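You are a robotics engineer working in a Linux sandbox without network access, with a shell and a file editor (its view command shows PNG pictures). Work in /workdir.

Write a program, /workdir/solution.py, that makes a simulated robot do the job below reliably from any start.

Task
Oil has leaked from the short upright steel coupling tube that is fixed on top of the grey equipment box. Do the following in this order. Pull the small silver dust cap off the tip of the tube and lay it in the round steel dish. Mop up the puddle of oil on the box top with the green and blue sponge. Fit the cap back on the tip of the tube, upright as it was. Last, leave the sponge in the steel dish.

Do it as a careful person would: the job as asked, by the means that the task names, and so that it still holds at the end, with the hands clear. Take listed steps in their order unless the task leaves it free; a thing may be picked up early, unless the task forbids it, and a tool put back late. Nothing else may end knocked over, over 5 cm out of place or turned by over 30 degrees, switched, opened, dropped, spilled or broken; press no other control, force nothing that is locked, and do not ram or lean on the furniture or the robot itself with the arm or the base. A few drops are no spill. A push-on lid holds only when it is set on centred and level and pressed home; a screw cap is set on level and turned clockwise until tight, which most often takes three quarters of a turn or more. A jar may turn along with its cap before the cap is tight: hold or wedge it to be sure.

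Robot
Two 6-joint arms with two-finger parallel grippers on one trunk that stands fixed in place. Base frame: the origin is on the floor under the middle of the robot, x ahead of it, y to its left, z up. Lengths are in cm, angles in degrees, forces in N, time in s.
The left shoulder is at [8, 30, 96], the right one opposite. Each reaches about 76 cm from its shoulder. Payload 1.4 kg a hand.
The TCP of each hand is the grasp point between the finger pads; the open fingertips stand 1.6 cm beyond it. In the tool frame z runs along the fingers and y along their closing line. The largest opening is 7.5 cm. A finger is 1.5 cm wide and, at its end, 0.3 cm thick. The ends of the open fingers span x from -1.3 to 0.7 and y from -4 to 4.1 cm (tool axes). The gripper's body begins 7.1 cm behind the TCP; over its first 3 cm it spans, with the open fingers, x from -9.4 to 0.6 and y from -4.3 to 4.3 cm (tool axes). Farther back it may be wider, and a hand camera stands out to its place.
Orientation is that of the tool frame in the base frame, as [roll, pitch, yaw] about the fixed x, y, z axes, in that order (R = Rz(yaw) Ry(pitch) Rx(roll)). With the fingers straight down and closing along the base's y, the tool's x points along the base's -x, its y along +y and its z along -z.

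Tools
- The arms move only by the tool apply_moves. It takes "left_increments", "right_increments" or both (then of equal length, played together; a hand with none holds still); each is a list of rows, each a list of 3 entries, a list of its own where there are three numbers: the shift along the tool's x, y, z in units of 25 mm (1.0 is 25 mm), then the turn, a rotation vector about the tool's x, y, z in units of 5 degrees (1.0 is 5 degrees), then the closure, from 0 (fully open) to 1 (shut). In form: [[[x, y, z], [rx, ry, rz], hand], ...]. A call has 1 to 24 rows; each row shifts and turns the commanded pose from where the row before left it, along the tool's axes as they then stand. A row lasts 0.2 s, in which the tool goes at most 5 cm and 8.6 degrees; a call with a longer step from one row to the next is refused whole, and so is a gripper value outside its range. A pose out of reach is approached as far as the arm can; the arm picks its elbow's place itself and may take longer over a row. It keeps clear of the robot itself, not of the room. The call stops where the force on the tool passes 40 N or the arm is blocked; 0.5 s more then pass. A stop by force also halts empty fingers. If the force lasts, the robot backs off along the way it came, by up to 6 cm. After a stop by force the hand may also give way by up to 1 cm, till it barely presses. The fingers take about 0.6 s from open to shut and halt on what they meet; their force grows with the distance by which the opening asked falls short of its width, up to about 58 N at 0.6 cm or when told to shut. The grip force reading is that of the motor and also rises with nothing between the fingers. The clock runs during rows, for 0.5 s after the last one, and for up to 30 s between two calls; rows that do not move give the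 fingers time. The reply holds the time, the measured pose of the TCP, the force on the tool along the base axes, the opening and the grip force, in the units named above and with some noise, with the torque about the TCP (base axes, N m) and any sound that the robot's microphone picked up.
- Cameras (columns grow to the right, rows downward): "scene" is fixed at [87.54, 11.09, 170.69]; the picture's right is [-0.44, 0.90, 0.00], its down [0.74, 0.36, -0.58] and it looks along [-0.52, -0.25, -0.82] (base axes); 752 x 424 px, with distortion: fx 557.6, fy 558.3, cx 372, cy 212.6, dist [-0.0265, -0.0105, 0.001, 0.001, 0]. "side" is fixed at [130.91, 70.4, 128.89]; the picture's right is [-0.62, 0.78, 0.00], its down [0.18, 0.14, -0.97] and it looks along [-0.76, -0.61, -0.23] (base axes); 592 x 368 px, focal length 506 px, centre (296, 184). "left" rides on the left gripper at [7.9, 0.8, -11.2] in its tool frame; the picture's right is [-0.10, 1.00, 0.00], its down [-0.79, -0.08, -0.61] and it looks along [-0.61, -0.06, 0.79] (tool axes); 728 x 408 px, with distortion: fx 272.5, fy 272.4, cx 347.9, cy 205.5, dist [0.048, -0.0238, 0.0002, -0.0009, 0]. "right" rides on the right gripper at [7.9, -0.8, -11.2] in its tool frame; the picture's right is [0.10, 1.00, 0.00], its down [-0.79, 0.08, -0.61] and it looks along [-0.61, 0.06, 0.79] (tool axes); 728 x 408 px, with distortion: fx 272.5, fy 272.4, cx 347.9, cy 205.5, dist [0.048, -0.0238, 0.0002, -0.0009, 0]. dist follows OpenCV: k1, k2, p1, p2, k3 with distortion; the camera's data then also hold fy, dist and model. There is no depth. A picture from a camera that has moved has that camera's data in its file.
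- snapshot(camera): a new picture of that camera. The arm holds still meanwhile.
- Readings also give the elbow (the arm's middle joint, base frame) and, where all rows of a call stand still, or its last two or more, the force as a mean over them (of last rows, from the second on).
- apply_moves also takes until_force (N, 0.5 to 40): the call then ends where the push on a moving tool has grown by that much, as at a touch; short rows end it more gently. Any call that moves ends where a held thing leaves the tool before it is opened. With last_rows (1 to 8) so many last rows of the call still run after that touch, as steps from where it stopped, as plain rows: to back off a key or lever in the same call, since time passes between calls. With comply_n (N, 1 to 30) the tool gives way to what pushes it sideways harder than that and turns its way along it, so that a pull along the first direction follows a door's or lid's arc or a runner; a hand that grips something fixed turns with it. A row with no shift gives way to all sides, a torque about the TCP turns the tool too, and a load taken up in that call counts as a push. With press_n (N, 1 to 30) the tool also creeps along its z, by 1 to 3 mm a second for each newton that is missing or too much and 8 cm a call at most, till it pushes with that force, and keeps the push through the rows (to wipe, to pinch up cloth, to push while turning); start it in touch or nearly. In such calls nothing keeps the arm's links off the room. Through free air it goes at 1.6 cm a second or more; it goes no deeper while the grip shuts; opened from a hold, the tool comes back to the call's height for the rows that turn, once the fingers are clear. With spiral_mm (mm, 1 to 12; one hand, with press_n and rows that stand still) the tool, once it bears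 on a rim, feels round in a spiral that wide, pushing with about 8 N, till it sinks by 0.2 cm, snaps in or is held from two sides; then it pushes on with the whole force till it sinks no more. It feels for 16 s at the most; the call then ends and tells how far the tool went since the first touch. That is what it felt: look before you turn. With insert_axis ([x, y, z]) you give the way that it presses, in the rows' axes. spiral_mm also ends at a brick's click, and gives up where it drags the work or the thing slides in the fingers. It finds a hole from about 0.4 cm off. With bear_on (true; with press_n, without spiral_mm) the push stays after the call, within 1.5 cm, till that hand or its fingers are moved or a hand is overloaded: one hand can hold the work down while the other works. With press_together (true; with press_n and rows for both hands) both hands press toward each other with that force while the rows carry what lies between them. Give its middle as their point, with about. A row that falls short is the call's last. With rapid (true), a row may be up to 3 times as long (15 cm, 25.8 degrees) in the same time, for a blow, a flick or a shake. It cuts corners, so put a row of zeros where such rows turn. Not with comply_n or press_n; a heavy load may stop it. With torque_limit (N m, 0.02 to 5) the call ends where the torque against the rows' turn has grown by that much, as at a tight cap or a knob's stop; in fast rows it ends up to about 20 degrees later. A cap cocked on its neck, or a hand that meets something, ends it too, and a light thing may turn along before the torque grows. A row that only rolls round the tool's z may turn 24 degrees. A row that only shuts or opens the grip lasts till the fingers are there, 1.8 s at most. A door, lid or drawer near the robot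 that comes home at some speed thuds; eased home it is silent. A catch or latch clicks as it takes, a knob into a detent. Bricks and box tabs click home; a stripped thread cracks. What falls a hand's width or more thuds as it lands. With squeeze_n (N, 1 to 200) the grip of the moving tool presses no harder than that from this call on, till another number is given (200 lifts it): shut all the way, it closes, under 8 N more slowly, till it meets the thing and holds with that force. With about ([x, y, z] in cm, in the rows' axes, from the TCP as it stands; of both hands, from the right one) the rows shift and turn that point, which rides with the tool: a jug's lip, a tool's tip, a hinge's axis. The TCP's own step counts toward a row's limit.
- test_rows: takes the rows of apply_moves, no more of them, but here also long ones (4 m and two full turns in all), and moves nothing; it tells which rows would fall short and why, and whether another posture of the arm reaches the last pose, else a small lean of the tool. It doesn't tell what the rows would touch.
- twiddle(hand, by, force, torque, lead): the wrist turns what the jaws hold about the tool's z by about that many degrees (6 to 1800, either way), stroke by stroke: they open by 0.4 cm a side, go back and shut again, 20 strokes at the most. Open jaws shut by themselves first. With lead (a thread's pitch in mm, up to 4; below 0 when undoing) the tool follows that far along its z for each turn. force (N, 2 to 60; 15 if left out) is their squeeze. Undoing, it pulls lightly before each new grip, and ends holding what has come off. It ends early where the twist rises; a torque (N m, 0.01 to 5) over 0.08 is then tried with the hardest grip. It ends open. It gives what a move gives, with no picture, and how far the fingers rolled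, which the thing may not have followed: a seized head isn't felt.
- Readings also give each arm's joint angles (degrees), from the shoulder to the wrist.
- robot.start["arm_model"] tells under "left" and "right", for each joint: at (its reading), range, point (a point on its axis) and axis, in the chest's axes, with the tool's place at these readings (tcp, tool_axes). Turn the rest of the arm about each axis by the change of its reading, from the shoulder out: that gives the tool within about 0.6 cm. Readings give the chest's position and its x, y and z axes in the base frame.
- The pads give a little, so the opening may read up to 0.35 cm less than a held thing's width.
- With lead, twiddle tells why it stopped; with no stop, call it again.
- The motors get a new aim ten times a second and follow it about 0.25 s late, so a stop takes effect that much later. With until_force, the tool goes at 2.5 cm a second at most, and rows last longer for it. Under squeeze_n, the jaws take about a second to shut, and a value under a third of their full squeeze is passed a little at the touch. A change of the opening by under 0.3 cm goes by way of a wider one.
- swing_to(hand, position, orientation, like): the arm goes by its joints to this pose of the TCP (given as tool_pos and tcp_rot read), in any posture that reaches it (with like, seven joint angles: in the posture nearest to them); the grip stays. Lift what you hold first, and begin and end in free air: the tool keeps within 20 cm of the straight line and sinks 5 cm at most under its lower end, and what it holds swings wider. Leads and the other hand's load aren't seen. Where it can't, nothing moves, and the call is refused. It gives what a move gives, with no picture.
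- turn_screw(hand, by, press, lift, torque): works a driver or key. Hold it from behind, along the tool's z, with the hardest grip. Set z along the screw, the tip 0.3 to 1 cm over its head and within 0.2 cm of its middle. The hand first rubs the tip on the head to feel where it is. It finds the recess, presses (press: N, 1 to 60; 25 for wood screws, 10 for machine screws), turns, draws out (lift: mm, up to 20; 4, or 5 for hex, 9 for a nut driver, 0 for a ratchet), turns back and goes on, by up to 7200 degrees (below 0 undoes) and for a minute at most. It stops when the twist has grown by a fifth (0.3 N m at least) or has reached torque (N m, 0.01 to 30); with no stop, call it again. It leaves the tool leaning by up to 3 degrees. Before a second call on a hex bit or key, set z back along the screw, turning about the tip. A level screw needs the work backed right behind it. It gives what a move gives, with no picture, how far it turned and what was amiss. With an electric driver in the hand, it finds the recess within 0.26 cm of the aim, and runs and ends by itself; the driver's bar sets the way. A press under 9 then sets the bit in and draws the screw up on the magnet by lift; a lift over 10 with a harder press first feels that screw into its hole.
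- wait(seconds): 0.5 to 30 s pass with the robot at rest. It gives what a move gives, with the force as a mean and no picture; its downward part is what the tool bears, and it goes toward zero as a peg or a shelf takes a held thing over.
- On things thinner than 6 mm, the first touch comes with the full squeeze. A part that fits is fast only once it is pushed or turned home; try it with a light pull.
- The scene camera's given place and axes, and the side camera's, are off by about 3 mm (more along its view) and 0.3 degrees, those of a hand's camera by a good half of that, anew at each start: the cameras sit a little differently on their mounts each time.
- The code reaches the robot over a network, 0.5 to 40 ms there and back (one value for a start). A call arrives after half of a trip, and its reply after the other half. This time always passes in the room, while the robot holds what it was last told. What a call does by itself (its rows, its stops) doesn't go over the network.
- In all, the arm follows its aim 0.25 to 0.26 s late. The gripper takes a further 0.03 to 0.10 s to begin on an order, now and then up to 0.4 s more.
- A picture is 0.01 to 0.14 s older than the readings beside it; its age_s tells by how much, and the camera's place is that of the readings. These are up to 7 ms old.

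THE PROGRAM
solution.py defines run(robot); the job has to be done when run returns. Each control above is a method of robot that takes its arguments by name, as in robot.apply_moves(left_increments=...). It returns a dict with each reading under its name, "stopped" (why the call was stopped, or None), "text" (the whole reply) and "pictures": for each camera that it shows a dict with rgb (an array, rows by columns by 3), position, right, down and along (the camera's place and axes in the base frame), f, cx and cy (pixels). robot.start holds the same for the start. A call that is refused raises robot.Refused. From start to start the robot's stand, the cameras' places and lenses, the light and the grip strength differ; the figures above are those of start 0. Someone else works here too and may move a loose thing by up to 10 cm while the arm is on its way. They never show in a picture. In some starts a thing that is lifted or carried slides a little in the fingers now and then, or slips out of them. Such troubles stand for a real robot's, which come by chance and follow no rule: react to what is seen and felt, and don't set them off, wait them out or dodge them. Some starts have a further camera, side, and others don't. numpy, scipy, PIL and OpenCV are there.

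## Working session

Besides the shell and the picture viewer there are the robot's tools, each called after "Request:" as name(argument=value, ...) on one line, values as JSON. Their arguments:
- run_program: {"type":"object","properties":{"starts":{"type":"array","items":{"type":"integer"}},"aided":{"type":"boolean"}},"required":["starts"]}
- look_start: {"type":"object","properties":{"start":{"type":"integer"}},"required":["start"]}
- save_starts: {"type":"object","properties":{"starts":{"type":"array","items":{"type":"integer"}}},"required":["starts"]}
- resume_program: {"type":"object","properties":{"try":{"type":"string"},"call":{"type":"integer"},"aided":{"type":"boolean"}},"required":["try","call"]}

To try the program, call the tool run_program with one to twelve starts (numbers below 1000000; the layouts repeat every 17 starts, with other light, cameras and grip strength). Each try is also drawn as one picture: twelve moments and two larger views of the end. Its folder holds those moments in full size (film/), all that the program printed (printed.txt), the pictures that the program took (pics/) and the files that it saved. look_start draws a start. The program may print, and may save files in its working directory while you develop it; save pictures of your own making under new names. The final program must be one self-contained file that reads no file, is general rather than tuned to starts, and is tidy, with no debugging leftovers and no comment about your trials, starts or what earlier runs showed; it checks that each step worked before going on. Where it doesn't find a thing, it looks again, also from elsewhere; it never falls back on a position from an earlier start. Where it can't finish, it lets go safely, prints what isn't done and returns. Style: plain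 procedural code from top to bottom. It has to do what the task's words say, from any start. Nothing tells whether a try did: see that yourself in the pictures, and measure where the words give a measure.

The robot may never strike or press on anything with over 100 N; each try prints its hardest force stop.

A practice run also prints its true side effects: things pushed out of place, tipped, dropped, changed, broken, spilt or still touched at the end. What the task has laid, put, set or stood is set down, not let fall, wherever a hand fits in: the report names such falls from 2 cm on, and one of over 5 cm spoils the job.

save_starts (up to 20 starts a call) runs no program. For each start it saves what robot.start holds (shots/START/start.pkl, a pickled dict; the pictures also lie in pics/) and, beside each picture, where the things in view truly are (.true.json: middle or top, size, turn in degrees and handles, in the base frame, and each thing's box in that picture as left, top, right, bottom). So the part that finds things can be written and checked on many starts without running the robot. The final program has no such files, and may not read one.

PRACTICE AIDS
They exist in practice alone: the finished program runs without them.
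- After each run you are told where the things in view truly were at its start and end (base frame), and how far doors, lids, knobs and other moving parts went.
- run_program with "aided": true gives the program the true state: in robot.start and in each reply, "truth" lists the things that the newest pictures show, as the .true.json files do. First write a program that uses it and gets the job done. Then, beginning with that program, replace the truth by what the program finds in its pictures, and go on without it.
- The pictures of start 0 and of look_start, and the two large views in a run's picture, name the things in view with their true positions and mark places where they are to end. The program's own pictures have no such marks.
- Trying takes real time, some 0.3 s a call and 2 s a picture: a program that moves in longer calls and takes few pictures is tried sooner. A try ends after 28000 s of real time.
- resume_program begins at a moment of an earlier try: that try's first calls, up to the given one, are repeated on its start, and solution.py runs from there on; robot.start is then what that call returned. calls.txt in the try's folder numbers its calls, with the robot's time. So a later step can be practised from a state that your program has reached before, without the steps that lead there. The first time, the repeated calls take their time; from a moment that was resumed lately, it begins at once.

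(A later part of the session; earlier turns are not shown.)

Request:
run_program(starts=[0,1,2,3,4,5,6,7], aided=true)

```text
start 0: the program ran to its end; ended at 369 s after 235 calls; force stops 0; side effects: none; picture: runs/017_start0/film.png
truly, at the start (base frame, cm): coupling dust cap middle [60.0, -26.5, 90.9], turned 0.0 degrees; parts dish top [48.4, 5.0, 88.0], turned 0.0 degrees; sponge middle [47.4, -10.0, 88.2]; round locating nest middle [43.0, 31.0, 90.7], turned 0.0 degrees; pendant power switch middle [36.1, 10.0, 79.5], turned to 90.0 degrees (shut 0.0, open 90.0); pendant stop button middle [36.1, -8.0, 80.3], slid to 0.0 (shut 0.0, open 0.5); antenna middle [60.3, -31.7, 70.0], turned to 0.0 degrees (shut 0.0, open 180.0); sealed kit pack middle [59.3, 30.5, 87.9], turned 0.0 degrees; sealed kit pack middle [59.5, 30.5, 90.6], turned 1.0 degrees; steel parts dish middle [48.4, 5.0, 88.7], turned 0.0 degrees; cordless control pendant middle [35.8, 1.0, 67.5], turned -90.0 degrees; blue reset button middle [73.8, -30.6, 68.7], slid to -0.0 (shut 0.0, open 0.3)
truly, at the end (base frame, cm): coupling dust cap middle [60.0, -26.5, 90.9], turned 2.0 degrees; parts dish top [48.4, 5.0, 88.0], turned 0.0 degrees; sponge middle [48.8, 5.4, 89.6]; steel parts dish middle [48.4, 5.0, 88.7], turned 0.0 degrees; round locating nest middle [43.0, 31.0, 90.7], turned 0.0 degrees; pendant stop button middle [36.1, -8.0, 80.3], slid to 0.0 (shut 0.0, open 0.5); pendant power switch middle [36.1, 10.0, 79.5], turned to 90.0 degrees (shut 0.0, open 90.0); cordless control pendant middle [35.8, 1.0, 67.5], turned -90.0 degrees; sealed kit pack middle [59.5, 30.5, 90.6], turned 1.0 degrees; sealed kit pack middle [59.3, 30.5, 87.9], turned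 0.0 degrees
truly, parts that move: pendant power switch turns from 0 (shut) to 90 (open) degrees: 90 at the start, 90 to 90 on the way, 90 at the end; pendant stop button slides from 0 (shut) to 5 (open) mm: 0 at the start, 0 to 0 on the way, 0 at the end; antenna turns from 0 (shut) to 180 (open) degrees: 0 at the start, 0 to 0 on the way, 0 at the end; blue reset button slides from 0 (shut) to 3 (open) mm: -0 at the start, -0 to -0 on the way, -0 at the end; emergency stop button slides from 0 (shut) to 6 (open) mm: 0 at the start, 0 to 0 on the way, 0 at the end; equipment box isolator turns from 0 (shut) to 90 (open) degrees: 90 at the start, 90 to 90 on the way, 90 at the end
plan {'cap': ('set_cap_on_tube', 0.84, -1), 'sponge': ('leave_sponge_in_dish', 0.35, 0)}
dropped cap at [57.03, -19.44, 96.0] -> cap[56.5, -16.8, 87.4]/0 sponge[48.0, -10.0, 88.2]/None
Something slipped out of the fingers.
dropped sponge at [47.23, -9.59, 92.39] -> cap[60.0, -26.5, 90.9]/0 sponge[47.9, -10.0, 88.2]/None
Something slipped out of the fingers.
calls 235 t 369.1 cpu 13 sounds [(24, 'pop'), (186, 'snap')] stops []

start 1: the program ran to its end; ended at 657 s after 348 calls; force stops 0; side effects: coupling cap tipped; picture: runs/017_start1/film.png
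truly, at the start (base frame, cm): coupling dust cap middle [55.0, -26.5, 90.9], turned 0.0 degrees; parts dish top [43.4, 5.0, 88.0], turned 0.0 degrees; sponge middle [42.4, -10.0, 88.2]; antenna middle [55.3, -31.7, 70.0], turned to 0.0 degrees (shut 0.0, open 180.0); round locating nest middle [38.0, 31.0, 90.7], turned 0.0 degrees; pendant stop button middle [31.1, -8.0, 80.3], slid to 0.0 (shut 0.0, open 0.5); emergency stop button middle [68.7, -32.7, 74.9], slid to 0.0 (shut 0.0, open 0.6); steel parts dish middle [43.4, 5.0, 88.7], turned 0.0 degrees; blue reset button middle [68.8, -30.6, 68.7], slid to -0.0 (shut 0.0, open 0.3); sealed kit pack middle [54.5, 30.5, 90.6], turned 1.0 degrees; sealed kit pack middle [54.3, 30.5, 87.9], turned 0.0 degrees; cordless control pendant middle [30.8, 1.0, 67.5], turned -90.0 degrees; pendant power switch middle [31.1, 10.0, 79.5], turned to 90.0 degrees (shut 0.0, open 90.0)
truly, at the end (base frame, cm): coupling dust cap middle [47.1, -2.0, 87.5], turned -26.0 degrees; parts dish top [43.8, 2.9, 88.3], turned 2.0 degrees; sponge middle [42.4, -10.0, 88.2]; pendant stop button middle [31.1, -8.0, 80.3], slid to 0.0 (shut 0.0, open 0.5); steel parts dish middle [43.7, 2.9, 89.0], turned 2.0 degrees; round locating nest middle [38.0, 31.0, 90.7], turned 0.0 degrees; pendant power switch middle [31.1, 10.0, 79.5], turned to 90.0 degrees (shut 0.0, open 90.0); cordless control pendant middle [30.8, 1.0, 67.5], turned -90.0 degrees; sealed kit pack middle [54.5, 30.5, 90.6], turned 1.0 degrees; sealed kit pack middle [54.3, 30.5, 87.9], turned 0.0 degrees
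truly, parts that move: antenna turns from 0 (shut) to 180 (open) degrees: 0 at the start, 0 to 0 on the way, 0 at the end; pendant stop button slides from 0 (shut) to 5 (open) mm: 0 at the start, 0 to 0 on the way, 0 at the end; emergency stop button slides from 0 (shut) to 6 (open) mm: 0 at the start, 0 to 0 on the way, 0 at the end; blue reset button slides from 0 (shut) to 3 (open) mm: -0 at the start, -0 to -0 on the way, -0 at the end; pendant power switch turns from 0 (shut) to 90 (open) degrees: 90 at the start, 90 to 90 on the way, 90 at the end; equipment box door turns from 0 (shut) to 110 (open) degrees: 0 at the start, 0 to 0 on the way, -0 at the end
plan {'cap': ('set_down_in_dish', 0.73, 0), 'sponge': ('wipe', 0.75, 0)}
dropped cap at [45.31, -2.56, 94.17] -> cap[49.0, -2.8, 87.4]/180 sponge[42.4, -10.0, 88.2]/None
Something slipped out of the fingers.
Something slipped out of the fingers.
Stopped, as the cap was not found. Not done: lay the cap in the dish, mop up the oil, fit the cap back on, leave the sponge in the dish.
calls 348 t 657.1 cpu 58 sounds [(21, 'pop')] stops [(67, 'stopped in row 4 (right hand): the arm was blocked')]

start 2: the program ran to its end; ended at 681 s after 359 calls; force stops 0; side effects: none; picture: runs/017_start2/film.png
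truly, at the start (base frame, cm): coupling dust cap middle [55.0, -21.5, 90.9], turned 0.0 degrees; parts dish top [43.4, 10.0, 88.0], turned 0.0 degrees; sponge middle [42.4, -5.0, 88.2]; pendant power switch middle [31.1, 15.0, 79.5], turned to 90.0 degrees (shut 0.0, open 90.0); round locating nest middle [38.0, 36.0, 90.7], turned 0.0 degrees; steel parts dish middle [43.4, 10.0, 88.7], turned 0.0 degrees; antenna middle [55.3, -26.7, 70.0], turned to 0.0 degrees (shut 0.0, open 180.0); sealed kit pack middle [54.3, 35.5, 87.9], turned 0.0 degrees; sealed kit pack middle [54.5, 35.5, 90.6], turned 1.0 degrees; cordless control pendant middle [30.8, 6.0, 67.5], turned -90.0 degrees; pendant stop button middle [31.1, -3.0, 80.3], slid to 0.0 (shut 0.0, open 0.5); emergency stop button middle [68.7, -27.7, 74.9], slid to 0.0 (shut 0.0, open 0.6); blue reset button middle [68.8, -25.6, 68.7], slid to -0.0 (shut 0.0, open 0.3); oblong locating nest middle [71.9, 36.5, 90.7], turned 1.0 degrees
truly, at the end (base frame, cm): coupling dust cap middle [55.0, -21.5, 90.9], turned -71.0 degrees; parts dish top [43.4, 10.0, 88.0], turned 0.0 degrees; sponge middle [43.6, 10.1, 89.6]; steel parts dish middle [43.4, 10.0, 88.7], turned 0.0 degrees; round locating nest middle [38.0, 36.0, 90.7], turned 0.0 degrees; pendant stop button middle [31.1, -3.0, 80.3], slid to 0.0 (shut 0.0, open 0.5); pendant power switch middle [31.1, 15.0, 79.5], turned to 90.0 degrees (shut 0.0, open 90.0); sealed kit pack middle [54.5, 35.5, 90.6], turned 1.0 degrees; sealed kit pack middle [54.3, 35.5, 87.9], turned 0.0 degrees; cordless control pendant middle [30.8, 6.0, 67.5], turned -90.0 degrees; oblong locating nest middle [71.9, 36.5, 90.7], turned 1.0 degrees
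truly, parts that move: pendant power switch turns from 0 (shut) to 90 (open) degrees: 90 at the start, 90 to 90 on the way, 90 at the end; antenna turns from 0 (shut) to 180 (open) degrees: 0 at the start, 0 to 0 on the way, 0 at the end; pendant stop button slides from 0 (shut) to 5 (open) mm: 0 at the start, 0 to 0 on the way, 0 at the end; emergency stop button slides from 0 (shut) to 6 (open) mm: 0 at the start, 0 to 0 on the way, 0 at the end; blue reset button slides from 0 (shut) to 3 (open) mm: -0 at the start, -0 to -0 on the way, -0 at the end
plan {'cap': ('set_cap_on_tube', 0.98, 1), 'sponge': ('set_down_in_dish', 0.3, 0)}
dropped cap at [51.4, -13.89, 95.7] -> cap[56.0, -9.5, 87.4]/180 sponge[42.0, -5.0, 88.2]/None
Something slipped out of the fingers.
Something slipped out of the fingers.
dropped sponge at [41.94, -0.15, 95.17] -> cap[55.0, -21.5, 90.9]/0 sponge[42.8, -2.6, 88.2]/None
Something slipped out of the fingers.
calls 359 t 681.4 cpu 24 sounds [(23, 'pop'), (311, 'snap')] stops [(240, 'stopped in row 11 (right hand): the held thing lef')]

start 3: the program ran to its end; ended at 669 s after 354 calls; force stops 0; side effects: none; picture: runs/017_start3/film.png
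truly, at the start (base frame, cm): coupling dust cap middle [60.0, -26.5, 90.9], turned 0.0 degrees; parts dish top [48.4, 5.0, 88.0], turned 0.0 degrees; sponge middle [47.4, -10.0, 88.2]; round locating nest middle [43.0, 31.0, 90.7], turned 0.0 degrees; pendant power switch middle [36.1, 10.0, 79.5], turned to 90.0 degrees (shut 0.0, open 90.0); pendant stop button middle [36.1, -8.0, 80.3], slid to 0.0 (shut 0.0, open 0.5); antenna middle [60.3, -31.7, 70.0], turned to 0.0 degrees (shut 0.0, open 180.0); sealed kit pack middle [59.3, 30.5, 87.9], turned 0.0 degrees; sealed kit pack middle [59.5, 30.5, 90.6], turned 1.0 degrees; steel parts dish middle [48.4, 5.0, 88.7], turned 0.0 degrees; cordless control pendant middle [35.8, 1.0, 67.5], turned -90.0 degrees; blue reset button middle [73.8, -30.6, 68.7], slid to -0.0 (shut 0.0, open 0.3)
truly, at the end (base frame, cm): coupling dust cap middle [60.0, -26.5, 90.9], turned -97.0 degrees; parts dish top [48.4, 5.0, 88.0], turned 0.0 degrees; sponge middle [48.6, 5.3, 89.6]; steel parts dish middle [48.4, 5.0, 88.7], turned 0.0 degrees; round locating nest middle [43.0, 31.0, 90.7], turned 0.0 degrees; pendant stop button middle [36.1, -8.0, 80.3], slid to 0.0 (shut 0.0, open 0.5); pendant power switch middle [36.1, 10.0, 79.5], turned to 90.0 degrees (shut 0.0, open 90.0); cordless control pendant middle [35.8, 1.0, 67.5], turned -90.0 degrees; sealed kit pack middle [59.5, 30.5, 90.6], turned 1.0 degrees; sealed kit pack middle [59.3, 30.5, 87.9], turned 0.0 degrees
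truly, parts that move: pendant power switch turns from 0 (shut) to 90 (open) degrees: 90 at the start, 90 to 90 on the way, 90 at the end; pendant stop button slides from 0 (shut) to 5 (open) mm: 0 at the start, 0 to 0 on the way, 0 at the end; antenna turns from 0 (shut) to 180 (open) degrees: 0 at the start, 0 to 0 on the way, 0 at the end; blue reset button slides from 0 (shut) to 3 (open) mm: -0 at the start, -0 to -0 on the way, -0 at the end; emergency stop button slides from 0 (shut) to 6 (open) mm: 0 at the start, 0 to 0 on the way, 0 at the end; equipment box isolator turns from 0 (shut) to 90 (open) degrees: 90 at the start, 90 to 90 on the way, 90 at the end
plan {'cap': ('set_cap_on_tube', 0.94, 1), 'sponge': ('leave_sponge_in_dish', 0.94, 0)}
dropped cap at [56.43, -18.87, 94.91] -> cap[61.3, -15.0, 87.4]/180 sponge[47.5, -10.1, 88.2]/None
Something slipped out of the fingers.
dropped sponge at [47.45, -9.99, 96.0] -> cap[60.0, -26.5, 90.9]/0 sponge[47.5, -10.4, 88.2]/None
Something slipped out of the fingers.
calls 354 t 668.9 cpu 32 sounds [(22, 'pop'), (305, 'snap')] stops []

start 4: the program ran to its end; ended at 400 s after 242 calls; force stops 0; side effects: none; picture: runs/017_start4/film.png
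truly, at the start (base frame, cm): coupling dust cap middle [55.0, -26.5, 90.9], turned 0.0 degrees; parts dish top [43.4, 5.0, 88.0], turned 0.0 degrees; sponge middle [42.4, -10.0, 88.2]; antenna middle [55.3, -31.7, 70.0], turned to 0.0 degrees (shut 0.0, open 180.0); round locating nest middle [38.0, 31.0, 90.7], turned 0.0 degrees; pendant stop button middle [31.1, -8.0, 80.3], slid to 0.0 (shut 0.0, open 0.5); emergency stop button middle [68.7, -32.7, 74.9], slid to 0.0 (shut 0.0, open 0.6); blue reset button middle [68.8, -30.6, 68.7], slid to -0.0 (shut 0.0, open 0.3); steel parts dish middle [43.4, 5.0, 88.7], turned 0.0 degrees; sealed kit pack middle [54.5, 30.5, 90.6], turned 1.0 degrees; sealed kit pack middle [54.3, 30.5, 87.9], turned 0.0 degrees; cordless control pendant middle [30.8, 1.0, 67.5], turned -90.0 degrees; pendant power switch middle [31.1, 10.0, 79.5], turned to 90.0 degrees (shut 0.0, open 90.0)
truly, at the end (base frame, cm): coupling dust cap middle [55.0, -26.5, 90.9], turned 4.0 degrees; parts dish top [43.4, 5.0, 88.0], turned 0.0 degrees; sponge middle [43.9, 5.5, 89.6]; steel parts dish middle [43.4, 5.0, 88.7], turned 0.0 degrees; pendant stop button middle [31.1, -8.0, 80.3], slid to 0.0 (shut 0.0, open 0.5); pendant power switch middle [31.1, 10.0, 79.5], turned to 90.0 degrees (shut 0.0, open 90.0); round locating nest middle [38.0, 31.0, 90.7], turned 0.0 degrees; cordless control pendant middle [30.8, 1.0, 67.5], turned -90.0 degrees; sealed kit pack middle [54.5, 30.5, 90.6], turned 1.0 degrees; sealed kit pack middle [54.3, 30.5, 87.9], turned 0.0 degrees
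truly, parts that move: antenna turns from 0 (shut) to 180 (open) degrees: 0 at the start, 0 to 0 on the way, 0 at the end; pendant stop button slides from 0 (shut) to 5 (open) mm: 0 at the start, 0 to 0 on the way, 0 at the end; emergency stop button slides from 0 (shut) to 6 (open) mm: 0 at the start, 0 to 0 on the way, 0 at the end; blue reset button slides from 0 (shut) to 3 (open) mm: -0 at the start, -0 to -0 on the way, -0 at the end; pendant power switch turns from 0 (shut) to 90 (open) degrees: 90 at the start, 90 to 90 on the way, 90 at the end
plan {'cap': ('grip_loose_cap', 0.53, 1), 'sponge': ('set_down_in_dish', 0.74, 0)}
dropped cap at [42.49, 0.83, 93.59] -> cap[44.2, 2.2, 88.8]/0 sponge[42.9, -10.4, 88.2]/None
Something slipped out of the fingers.
dropped sponge at [43.01, 3.3, 94.75] -> cap[55.0, -26.5, 90.9]/0 sponge[43.5, 2.2, 91.0]/None
Something slipped out of the fingers.
calls 242 t 399.6 cpu 13 sounds [(23, 'pop'), (180, 'snap')] stops []

start 5: the program ran to its end; ended at 106 s after 68 calls; force stops 0; side effects: sponge was dropped, not set down; picture: runs/017_start5/film.png
truly, at the start (base frame, cm): coupling dust cap middle [55.0, -21.5, 90.9], turned 0.0 degrees; parts dish top [43.4, 10.0, 88.0], turned 0.0 degrees; sponge middle [42.4, -5.0, 88.2]; pendant power switch middle [31.1, 15.0, 79.5], turned to 90.0 degrees (shut 0.0, open 90.0); round locating nest middle [38.0, 36.0, 90.7], turned 0.0 degrees; steel parts dish middle [43.4, 10.0, 88.7], turned 0.0 degrees; antenna middle [55.3, -26.7, 70.0], turned to 0.0 degrees (shut 0.0, open 180.0); sealed kit pack middle [54.3, 35.5, 87.9], turned 0.0 degrees; sealed kit pack middle [54.5, 35.5, 90.6], turned 1.0 degrees; cordless control pendant middle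 [30.8, 6.0, 67.5], turned -90.0 degrees; pendant stop button middle [31.1, -3.0, 80.3], slid to 0.0 (shut 0.0, open 0.5); emergency stop button middle [68.7, -27.7, 74.9], slid to 0.0 (shut 0.0, open 0.6); blue reset button middle [68.8, -25.6, 68.7], slid to -0.0 (shut 0.0, open 0.3); oblong locating nest middle [71.9, 36.5, 90.7], turned 1.0 degrees
truly, at the end (base frame, cm): coupling dust cap middle [43.5, 10.0, 88.8], turned 37.0 degrees; parts dish top [43.4, 10.0, 88.0], turned 0.0 degrees; sponge middle [48.5, -22.7, 88.6]; round locating nest middle [38.0, 36.0, 90.7], turned 0.0 degrees; sealed kit pack middle [54.5, 35.5, 90.6], turned 1.0 degrees; sealed kit pack middle [54.3, 35.5, 87.9], turned 0.0 degrees; antenna middle [55.3, -26.7, 70.0], turned to 0.0 degrees (shut 0.0, open 180.0); pendant stop button middle [31.1, -3.0, 80.3], slid to 0.0 (shut 0.0, open 0.5); emergency stop button middle [68.7, -27.7, 74.9], slid to 0.0 (shut 0.0, open 0.6); steel parts dish middle [43.4, 10.0, 88.7], turned 0.0 degrees; pendant power switch middle [31.1, 15.0, 79.5], turned to 90.0 degrees (shut 0.0, open 90.0); equipment box isolator middle [78.3, -13.5, 69.0], turned to 90.0 degrees (shut 0.0, open 90.0); oblong locating nest middle [71.9, 36.5, 90.7], turned 1.0 degrees
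truly, parts that move: pendant power switch turns from 0 (shut) to 90 (open) degrees: 90 at the start, 90 to 90 on the way, 90 at the end; antenna turns from 0 (shut) to 180 (open) degrees: 0 at the start, 0 to 0 on the way, 0 at the end; pendant stop button slides from 0 (shut) to 5 (open) mm: 0 at the start, 0 to 0 on the way, 0 at the end; emergency stop button slides from 0 (shut) to 6 (open) mm: 0 at the start, 0 to 0 on the way, 0 at the end; blue reset button slides from 0 (shut) to 3 (open) mm: -0 at the start, -0 to -0 on the way, -0 at the end; equipment box isolator turns from 0 (shut) to 90 (open) degrees: 90 at the start, 90 to 90 on the way, 90 at the end
plan {'cap': ('set_cap_on_tube', 0.53, 1), 'sponge': ('wipe', 0.34, 0)}
dropped sponge at [41.87, -9.48, 90.25] -> cap[43.5, 10.0, 88.8]/0 sponge[42.2, -8.8, 88.2]/None
Something slipped out of the fingers.
Stopped, as the tube was not found. Not done: mop up the oil, fit the cap back on, leave the sponge in the dish.
calls 68 t 105.6 cpu 5 sounds [(21, 'pop')] stops []

start 6: the program ran to its end; ended at 592 s after 328 calls; force stops 0; side effects: none; picture: runs/017_start6/film.png
truly, at the start (base frame, cm): coupling dust cap middle [60.0, -26.5, 90.9], turned 0.0 degrees; parts dish top [48.4, 5.0, 88.0], turned 0.0 degrees; sponge middle [47.4, -10.0, 88.2]; round locating nest middle [43.0, 31.0, 90.7], turned 0.0 degrees; pendant power switch middle [36.1, 10.0, 79.5], turned to 90.0 degrees (shut 0.0, open 90.0); pendant stop button middle [36.1, -8.0, 80.3], slid to 0.0 (shut 0.0, open 0.5); antenna middle [60.3, -31.7, 70.0], turned to 0.0 degrees (shut 0.0, open 180.0); sealed kit pack middle [59.3, 30.5, 87.9], turned 0.0 degrees; sealed kit pack middle [59.5,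 30.5, 90.6], turned 1.0 degrees; steel parts dish middle [48.4, 5.0, 88.7], turned 0.0 degrees; cordless control pendant middle [35.8, 1.0, 67.5], turned -90.0 degrees; blue reset button middle [73.8, -30.6, 68.7], slid to -0.0 (shut 0.0, open 0.3)
truly, at the end (base frame, cm): coupling dust cap middle [60.0, -26.5, 90.9], turned -75.0 degrees; parts dish top [48.3, 4.7, 88.0], turned -2.0 degrees; sponge middle [48.1, -5.7, 88.2]; steel parts dish middle [48.3, 4.7, 88.7], turned -2.0 degrees; pendant stop button middle [36.1, -8.0, 80.3], slid to 0.0 (shut 0.0, open 0.5); round locating nest middle [43.0, 31.0, 90.7], turned 0.0 degrees; pendant power switch middle [36.1, 10.0, 79.5], turned to 90.0 degrees (shut 0.0, open 90.0); cordless control pendant middle [35.8, 1.0, 67.5], turned -90.0 degrees; sealed kit pack middle [59.5, 30.5, 90.6], turned 1.0 degrees; sealed kit pack middle [59.3, 30.5, 87.9], turned 0.0 degrees
truly, parts that move: pendant power switch turns from 0 (shut) to 90 (open) degrees: 90 at the start, 90 to 90 on the way, 90 at the end; pendant stop button slides from 0 (shut) to 5 (open) mm: 0 at the start, 0 to 0 on the way, 0 at the end; antenna turns from 0 (shut) to 180 (open) degrees: 0 at the start, 0 to 0 on the way, 0 at the end; blue reset button slides from 0 (shut) to 3 (open) mm: -0 at the start, -0 to -0 on the way, -0 at the end; emergency stop button slides from 0 (shut) to 6 (open) mm: 0 at the start, 0 to 0 on the way, 0 at the end
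plan {'cap': ('set_down_in_dish', 0.64, 1), 'sponge': ('set_down_in_dish', 0.44, 0)}
dropped cap at [51.99, -5.69, 93.91] -> cap[58.4, -8.0, 87.4]/180 sponge[47.4, -10.0, 88.2]/None
Something slipped out of the fingers.
dropped sponge at [47.95, -2.34, 94.7] -> cap[60.0, -26.5, 90.9]/0 sponge[48.7, -5.6, 88.2]/None
Something slipped out of the fingers.
Stopped, as the sponge was not gripped. Not done: leave the sponge in the dish.
calls 328 t 592.3 cpu 18 sounds [(23, 'pop'), (234, 'snap')] stops []

start 7: the program ran to its end; ended at 106 s after 71 calls; force stops 0; side effects: sponge was dropped, not set down; picture: runs/017_start7/film.png
truly, at the start (base frame, cm): coupling dust cap middle [55.0, -26.5, 90.9], turned 0.0 degrees; parts dish top [43.4, 5.0, 88.0], turned 0.0 degrees; sponge middle [42.4, -10.0, 88.2]; round locating nest middle [38.0, 31.0, 90.7], turned 0.0 degrees; sealed kit pack middle [54.3, 30.5, 87.9], turned 0.0 degrees; sealed kit pack middle [54.5, 30.5, 90.6], turned 1.0 degrees; antenna middle [55.3, -31.7, 70.0], turned to 0.0 degrees (shut 0.0, open 180.0); pendant stop button middle [31.1, -8.0, 80.3], slid to 0.0 (shut 0.0, open 0.5); emergency stop button middle [68.7, -32.7, 74.9], slid to 0.0 (shut 0.0, open 0.6); steel parts dish middle [43.4, 5.0, 88.7], turned 0.0 degrees; blue reset button middle [68.8, -30.6, 68.7], slid to -0.0 (shut 0.0, open 0.3); oblong locating nest middle [71.9, 31.5, 90.7], turned 1.0 degrees; cordless control pendant middle [30.8, 1.0, 67.5], turned -90.0 degrees
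truly, at the end (base frame, cm): coupling dust cap middle [43.4, 5.1, 88.8], turned 39.0 degrees; parts dish top [43.4, 5.0, 88.0], turned 0.0 degrees; sponge middle [48.6, -27.0, 88.6]; round locating nest middle [38.0, 31.0, 90.7], turned 0.0 degrees; sealed kit pack middle [54.5, 30.5, 90.6], turned 1.0 degrees; sealed kit pack middle [54.3, 30.5, 87.9], turned 0.0 degrees; antenna middle [55.3, -31.7, 70.0], turned to 0.0 degrees (shut 0.0, open 180.0); pendant stop button middle [31.1, -8.0, 80.3], slid to 0.0 (shut 0.0, open 0.5); emergency stop button middle [68.7, -32.7, 74.9], slid to 0.0 (shut 0.0, open 0.6); steel parts dish middle [43.4, 5.0, 88.7], turned 0.0 degrees; oblong locating nest middle [71.9, 31.5, 90.7], turned 1.0 degrees
truly, parts that move: antenna turns from 0 (shut) to 180 (open) degrees: 0 at the start, 0 to 0 on the way, 0 at the end; pendant stop button slides from 0 (shut) to 5 (open) mm: 0 at the start, 0 to 0 on the way, 0 at the end; emergency stop button slides from 0 (shut) to 6 (open) mm: 0 at the start, 0 to 0 on the way, 0 at the end; blue reset button slides from 0 (shut) to 3 (open) mm: -0 at the start, -0 to -0 on the way, -0 at the end; pendant power switch turns from 0 (shut) to 90 (open) degrees: 90 at the start, 90 to 90 on the way, 90 at the end
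plan {'cap': ('set_cap_on_tube', 0.36, 0), 'sponge': ('wipe', 0.44, 0)}
dropped sponge at [41.84, -9.79, 90.79] -> cap[43.4, 5.1, 88.8]/0 sponge[42.4, -9.9, 88.3]/None
Something slipped out of the fingers.
Stopped, as the tube was not found. Not done: mop up the oil, fit the cap back on, leave the sponge in the dish.
calls 71 t 106.4 cpu 5 sounds [(23, 'pop')] stops []
```

```bash
cd /workdir && cat > tmp/cut.sh <<'E'
#!/bin/bash
# run first last
awk -v a=$2 -v b=$3 '/^      #/{n=substr($1,2)+0} n>=a&&n<=b' runs/$1/trace.txt | grep -v "^    move\|^    nudge\|^    shot" | sed "s/ ${4:-sponge}\[[^/]*\/[A-Za-z0-9]*//; s/^ *//; s/the commanded pose is now the measured one//" | cut -c1-170
E
chmod +x tmp/cut.sh; tmp/cut.sh 017_start1 44 100 | head -64; echo ------; tmp/cut.sh 017_start2 222 242
```

```text
#44 t70.2 [48.72, -1.93, 95.07] [-179.2, 29.8, 168.0] gap 4.57/0.0  cap[49.0, -2.8, 87.4]/180
#46 t75.6 [48.98, -2.32, 95.14] [-178.6, 30.1, -144.6] gap 4.57/0.1  cap[49.0, -2.8, 87.4]/180
#47 t80.7 [49.15, -2.8, 95.2] [-178.9, 29.9, -101.9] gap 4.57/0.1  cap[49.0, -2.8, 87.4]/180
#49 t86.1 [48.87, -2.55, 95.18] [-179.4, 29.4, -146.8] gap 4.57/0.0  cap[49.0, -2.8, 87.4]/180
see_loose_cap [] -> ([49.45 -2.66 86.54], None, 0.35)
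refine ['CAP'] -> ([49.66 -3.   86.54], 0.25)
refine ['CAP'] -> ([49.44 -2.38 86.54], 0.49)
refine ['CAP'] -> ([49.51 -2.36 86.54], 0.39)
shows_mouth [] -> True
best_approach [] -> 1.26
#51 t91.5 [49.07, -3.0, 94.79] [-179.0, 29.4, -107.1] gap 4.57/0.0  cap[49.0, -2.8, 87.4]/180
== grip_loose_cap
#52 t93.8 [49.29, -3.04, 92.13] [-178.6, 30.1, -107.1] gap 4.57/0.1  cap[49.0, -2.8, 87.4]/180
#53 t94.9 [49.33, -3.25, 91.4] [-178.6, 30.1, -107.3] gap 4.57/0.1  cap[49.0, -2.8, 87.4]/180
search ['CAP'] -> ([49.37 -2.1  86.54], 0.34)
#55 t97.2 [49.78, -3.16, 89.92] [-177.4, 29.9, -107.4] gap 4.54/0.0  cap[49.0, -2.8, 87.4]/180
#56 t98.7 [50.28, -2.9, 89.46] [-175.5, 31.0, -106.2] gap 4.52/0.1  cap[49.3, -2.8, 87.4]/180
#57 t100.0 [50.25, -2.86, 89.41] [-175.1, 31.3, -106.0] gap 4.51/0.1  cap[49.4, -2.8, 87.4]/180
#58 t101.3 [50.22, -2.79, 89.43] [-174.2, 31.4, -105.5] gap 4.51/0.2  cap[49.4, -2.9, 87.4]/180
#59 t102.6 [50.19, -2.75, 89.42] [-173.7, 31.2, -105.1] gap 4.51/0.1  cap[49.4, -2.9, 87.4]/180
#60 t104.0 [50.16, -2.73, 89.41] [-172.9, 31.1, -104.6] gap 4.49/0.0  cap[49.4, -2.9, 87.4]/180
#61 t105.3 [50.08, -2.7, 89.41] [-172.4, 31.0, -104.3] gap 4.49/0.0  cap[49.4, -2.9, 87.4]/180
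#62 t106.6 [50.0, -2.69, 89.39] [-171.5, 30.9, -103.9] gap 4.47/0.1  cap[49.5, -2.9, 87.4]/180
#63 t107.9 [49.97, -2.67, 89.37] [-171.0, 30.9, -103.6] gap 4.46/0.1  cap[49.5, -2.9, 87.4]/180
search ['CAP'] -> ([49.12 -2.63 86.54], 0.32)
#65 t109.3 [49.92, -2.67, 89.33] [-170.9, 31.1, -103.4] gap 4.46/0.1  cap[49.5, -2.9, 87.4]/180
#66 t110.7 [49.87, -2.67, 89.33] [-170.8, 31.1, -103.5] gap 4.46/0.0  cap[49.5, -2.9, 87.4]/180
#67 t112.5 [50.85, -2.46, 89.91] [-167.6, 32.3, -102.4] gap 4.51/0.1 ['stops so far: 1', 'stopped in row 4 (right hand): the arm was blocked (hand on something outside); 
#68 t114.2 [50.56, -2.63, 89.84] [-168.2, 32.0, -102.5] gap 4.53/0.1 ['stops so far: 1'] cap[50.5, -3.0, 87.4]/180
#69 t115.9 [50.06, -2.97, 89.71] [-169.1, 31.2, -103.1] gap 4.49/0.1 ['stops so far: 1'] cap[50.5, -3.0, 87.4]/180
#70 t117.4 [49.15, -3.64, 89.17] [-170.4, 29.5, -103.8] gap 4.49/0.0 ['stops so far: 1'] cap[50.5, -3.0, 87.4]/180
#71 t118.6 [49.12, -3.62, 89.13] [-170.1, 29.8, -103.6] gap 4.49/0.0 ['stops so far: 1'] cap[50.5, -3.0, 87.4]/180
#72 t119.7 [49.14, -3.56, 89.1] [-169.5, 30.2, -103.2] gap 4.49/0.0 ['stops so far: 1'] cap[50.5, -3.0, 87.4]/180
#73 t122.2 [47.76, -3.38, 88.24] [-171.4, 28.5, -102.9] gap 0.01/0.1 ['stops so far: 1'] cap[48.8, -1.2, 87.4]/180
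grasp [] -> False
#74 t123.7 [48.87, -3.61, 88.64] [-168.7, 29.0, -102.3] gap 4.43/0.1 ['stops so far: 1'] cap[48.8, -1.2, 87.4]/180
#75 t127.0 [48.02, -3.89, 94.34] [-171.9, 27.5, -103.3] gap 4.49/0.0 ['stops so far: 1'] cap[48.8, -1.2, 87.4]/180
== find_loose_cap
#76 t128.2 [47.22, -4.07, 95.05] [-174.1, 26.6, -103.7] gap 4.49/0.1 ['stops so far: 1'] cap[48.8, -1.2, 87.4]/180
#77 t133.3 [51.79, -15.06, 97.72] [179.7, 25.9, -161.3] gap 4.49/0.0 ['stops so far: 1'] cap[48.8, -1.2, 87.4]/180
#79 t136.1 [45.59, -5.16, 98.19] [-179.9, 26.9, -147.7] gap 4.49/0.0 ['stops so far: 1'] cap[48.8, -1.2, 87.4]/180
#81 t139.1 [39.18, 5.09, 98.36] [179.1, 27.5, -133.9] gap 4.49/0.0 ['stops so far: 1'] cap[48.8, -1.2, 87.4]/180
see_loose_cap [] -> ([48.85 -1.06 86.54], None, 0.30)
#83 t146.5 [47.31, -1.12, 94.98] [-177.8, 27.2, 171.0] gap 4.49/0.0 ['stops so far: 1'] cap[48.8, -1.2, 87.4]/180
#84 t147.8 [48.21, -0.95, 95.49] [-179.7, 28.6, 169.6] gap 4.49/0.1 ['stops so far: 1'] cap[48.8, -1.2, 87.4]/180
#86 t153.2 [48.1, -1.4, 95.18] [179.8, 28.0, -143.9] gap 4.49/0.0 ['stops so far: 1'] cap[48.8, -1.2, 87.4]/180
#87 t158.3 [47.98, -1.93, 95.0] [178.1, 28.7, -101.5] gap 4.49/0.1 ['stops so far: 1'] cap[48.8, -1.2, 87.4]/180
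#88 t159.5 [48.61, -1.63, 95.99] [179.9, 30.1, -100.7] gap 4.49/0.0 ['stops so far: 1'] cap[48.8, -1.2, 87.4]/180
#90 t164.8 [47.58, -1.7, 95.06] [179.7, 27.1, -145.3] gap 4.49/0.1 ['stops so far: 1'] cap[48.8, -1.2, 87.4]/180
#91 t166.0 [48.26, -1.42, 95.59] [179.5, 28.9, -145.7] gap 4.49/0.1 ['stops so far: 1'] cap[48.8, -1.2, 87.4]/180
see_loose_cap [] -> ([49.11 -0.64 86.54], None, 0.30)
refine ['CAP'] -> ([48.69 -0.31 86.54], 0.13)
refine ['CAP'] -> ([49.11 -0.82 86.54], 0.45)
refine ['CAP'] -> ([49.38 -0.94 86.54], 0.37)
shows_mouth [] -> True
best_approach [] -> 0.60
#93 t167.5 [48.02, -1.28, 95.12] [179.5, 27.9, -145.6] gap 4.49/0.0 ['stops so far: 1'] cap[48.8, -1.2, 87.4]/180
#94 t168.7 [48.45, -1.13, 95.76] [179.5, 28.7, -145.7] gap 4.49/0.0 ['stops so far: 1'] cap[48.8, -1.2, 87.4]/180
== grip_loose_cap
#95 t171.2 [47.7, -1.4, 91.4] [179.8, 27.3, -145.4] gap 4.49/0.1 ['stops so far: 1'] cap[48.8, -1.2, 87.4]/180
#96 t172.5 [48.36, -1.02, 91.48] [179.8, 29.2, -145.5] gap 4.49/0.0 ['stops so far: 1'] cap[48.8, -1.2, 87.4]/180
#97 t173.4 [48.47, -1.02, 91.54] [179.8, 29.4, -145.6] gap 4.49/0.1 ['stops so far: 1'] cap[48.8, -1.2, 87.4]/180
search ['CAP'] -> ([49.41 -0.77 86.54], 0.35)
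#99 t175.7 [48.27, -0.72, 89.59] [178.7, 29.6, -145.5] gap 4.49/0.8 ['stops so far: 1'] cap[48.8, -1.2, 87.4]/180
------
#222 t460.0 [42.54, 10.0, 92.07] [177.3, 32.5, -133.9] gap 2.11/29.8  cap[43.2, 9.9, 89.2]/3
#223 t461.7 [42.93, 10.49, 91.69] [177.2, 35.0, -134.0] gap 2.1/30.1  cap[43.7, 10.4, 88.9]/1
#224 t462.9 [42.95, 10.44, 91.77] [177.2, 35.1, -134.0] gap 2.1/30.3  cap[43.6, 10.4, 88.9]/1
#225 t464.2 [42.96, 10.44, 91.79] [177.1, 35.1, -134.0] gap 4.51/0.2  cap[43.6, 10.4, 88.8]/0
#226 t466.5 [42.98, 10.36, 95.58] [177.2, 35.4, -134.0] gap 4.51/0.1  cap[43.6, 10.4, 88.8]/0
== find_cap_in_dish
== find_dish
#227 t468.2 [40.45, 7.76, 98.33] [176.9, 33.0, -134.0] gap 4.51/0.0  cap[43.6, 10.4, 88.8]/0
search ['DISH'] -> ([43.21 10.53 87.22], 0.53)
search ['CAP'] -> ([43.45 11.02 88.62], 0.44)
#229 t471.0 [43.01, 10.49, 98.16] [177.1, 33.0, -133.9] gap 4.51/0.0  cap[43.6, 10.4, 88.8]/0
search ['CAP'] -> ([43.37 10.75 88.62], 0.60)
== grip_loose_cap
#231 t473.9 [42.79, 10.28, 93.91] [177.2, 32.4, -133.9] gap 4.51/0.1  cap[43.6, 10.4, 88.8]/0
#232 t474.8 [43.01, 10.31, 93.86] [177.3, 32.8, -134.0] gap 4.51/0.0  cap[43.6, 10.4, 88.8]/0
search ['CAP'] -> ([43.45 10.74 88.62], 0.57)
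#234 t477.1 [42.98, 10.29, 91.04] [177.2, 32.6, -134.0] gap 4.51/0.1  cap[43.6, 10.4, 88.8]/0
#235 t478.0 [43.02, 10.31, 90.7] [177.1, 32.7, -134.1] gap 4.51/0.0  cap[43.6, 10.4, 88.8]/0
search ['CAP'] -> ([43.53 10.86 88.62], 0.44)
#237 t479.1 [42.99, 10.33, 90.69] [177.1, 32.7, -134.0] gap 4.51/0.1  cap[43.6, 10.4, 88.8]/0
#238 t480.0 [43.17, 10.42, 90.73] [177.2, 33.2, -134.0] gap 4.51/0.0  cap[43.6, 10.4, 88.8]/0
#239 t482.4 [43.23, 10.44, 90.7] [177.1, 33.4, -134.1] gap 2.15/32.1  cap[43.7, 10.3, 88.9]/0
grasp [] -> True
#240 t485.5 [43.09, 10.45, 95.35] [177.1, 33.5, -133.9] gap 0.01/42.2 ['stopped in row 11 (right hand): the held thing left the tool; '] cap[43.9, 8.7, 88.8]/0
#241 t486.6 [43.09, 10.45, 95.34] [177.1, 33.5, -133.9] gap 0.01/41.8  cap[43.9, 8.7, 88.8]/0
#242 t487.9 [43.03, 10.41, 97.02] [177.1, 33.3, -133.9] gap 0.01/42.2  cap[43.9, 8.7, 88.8]/0
```

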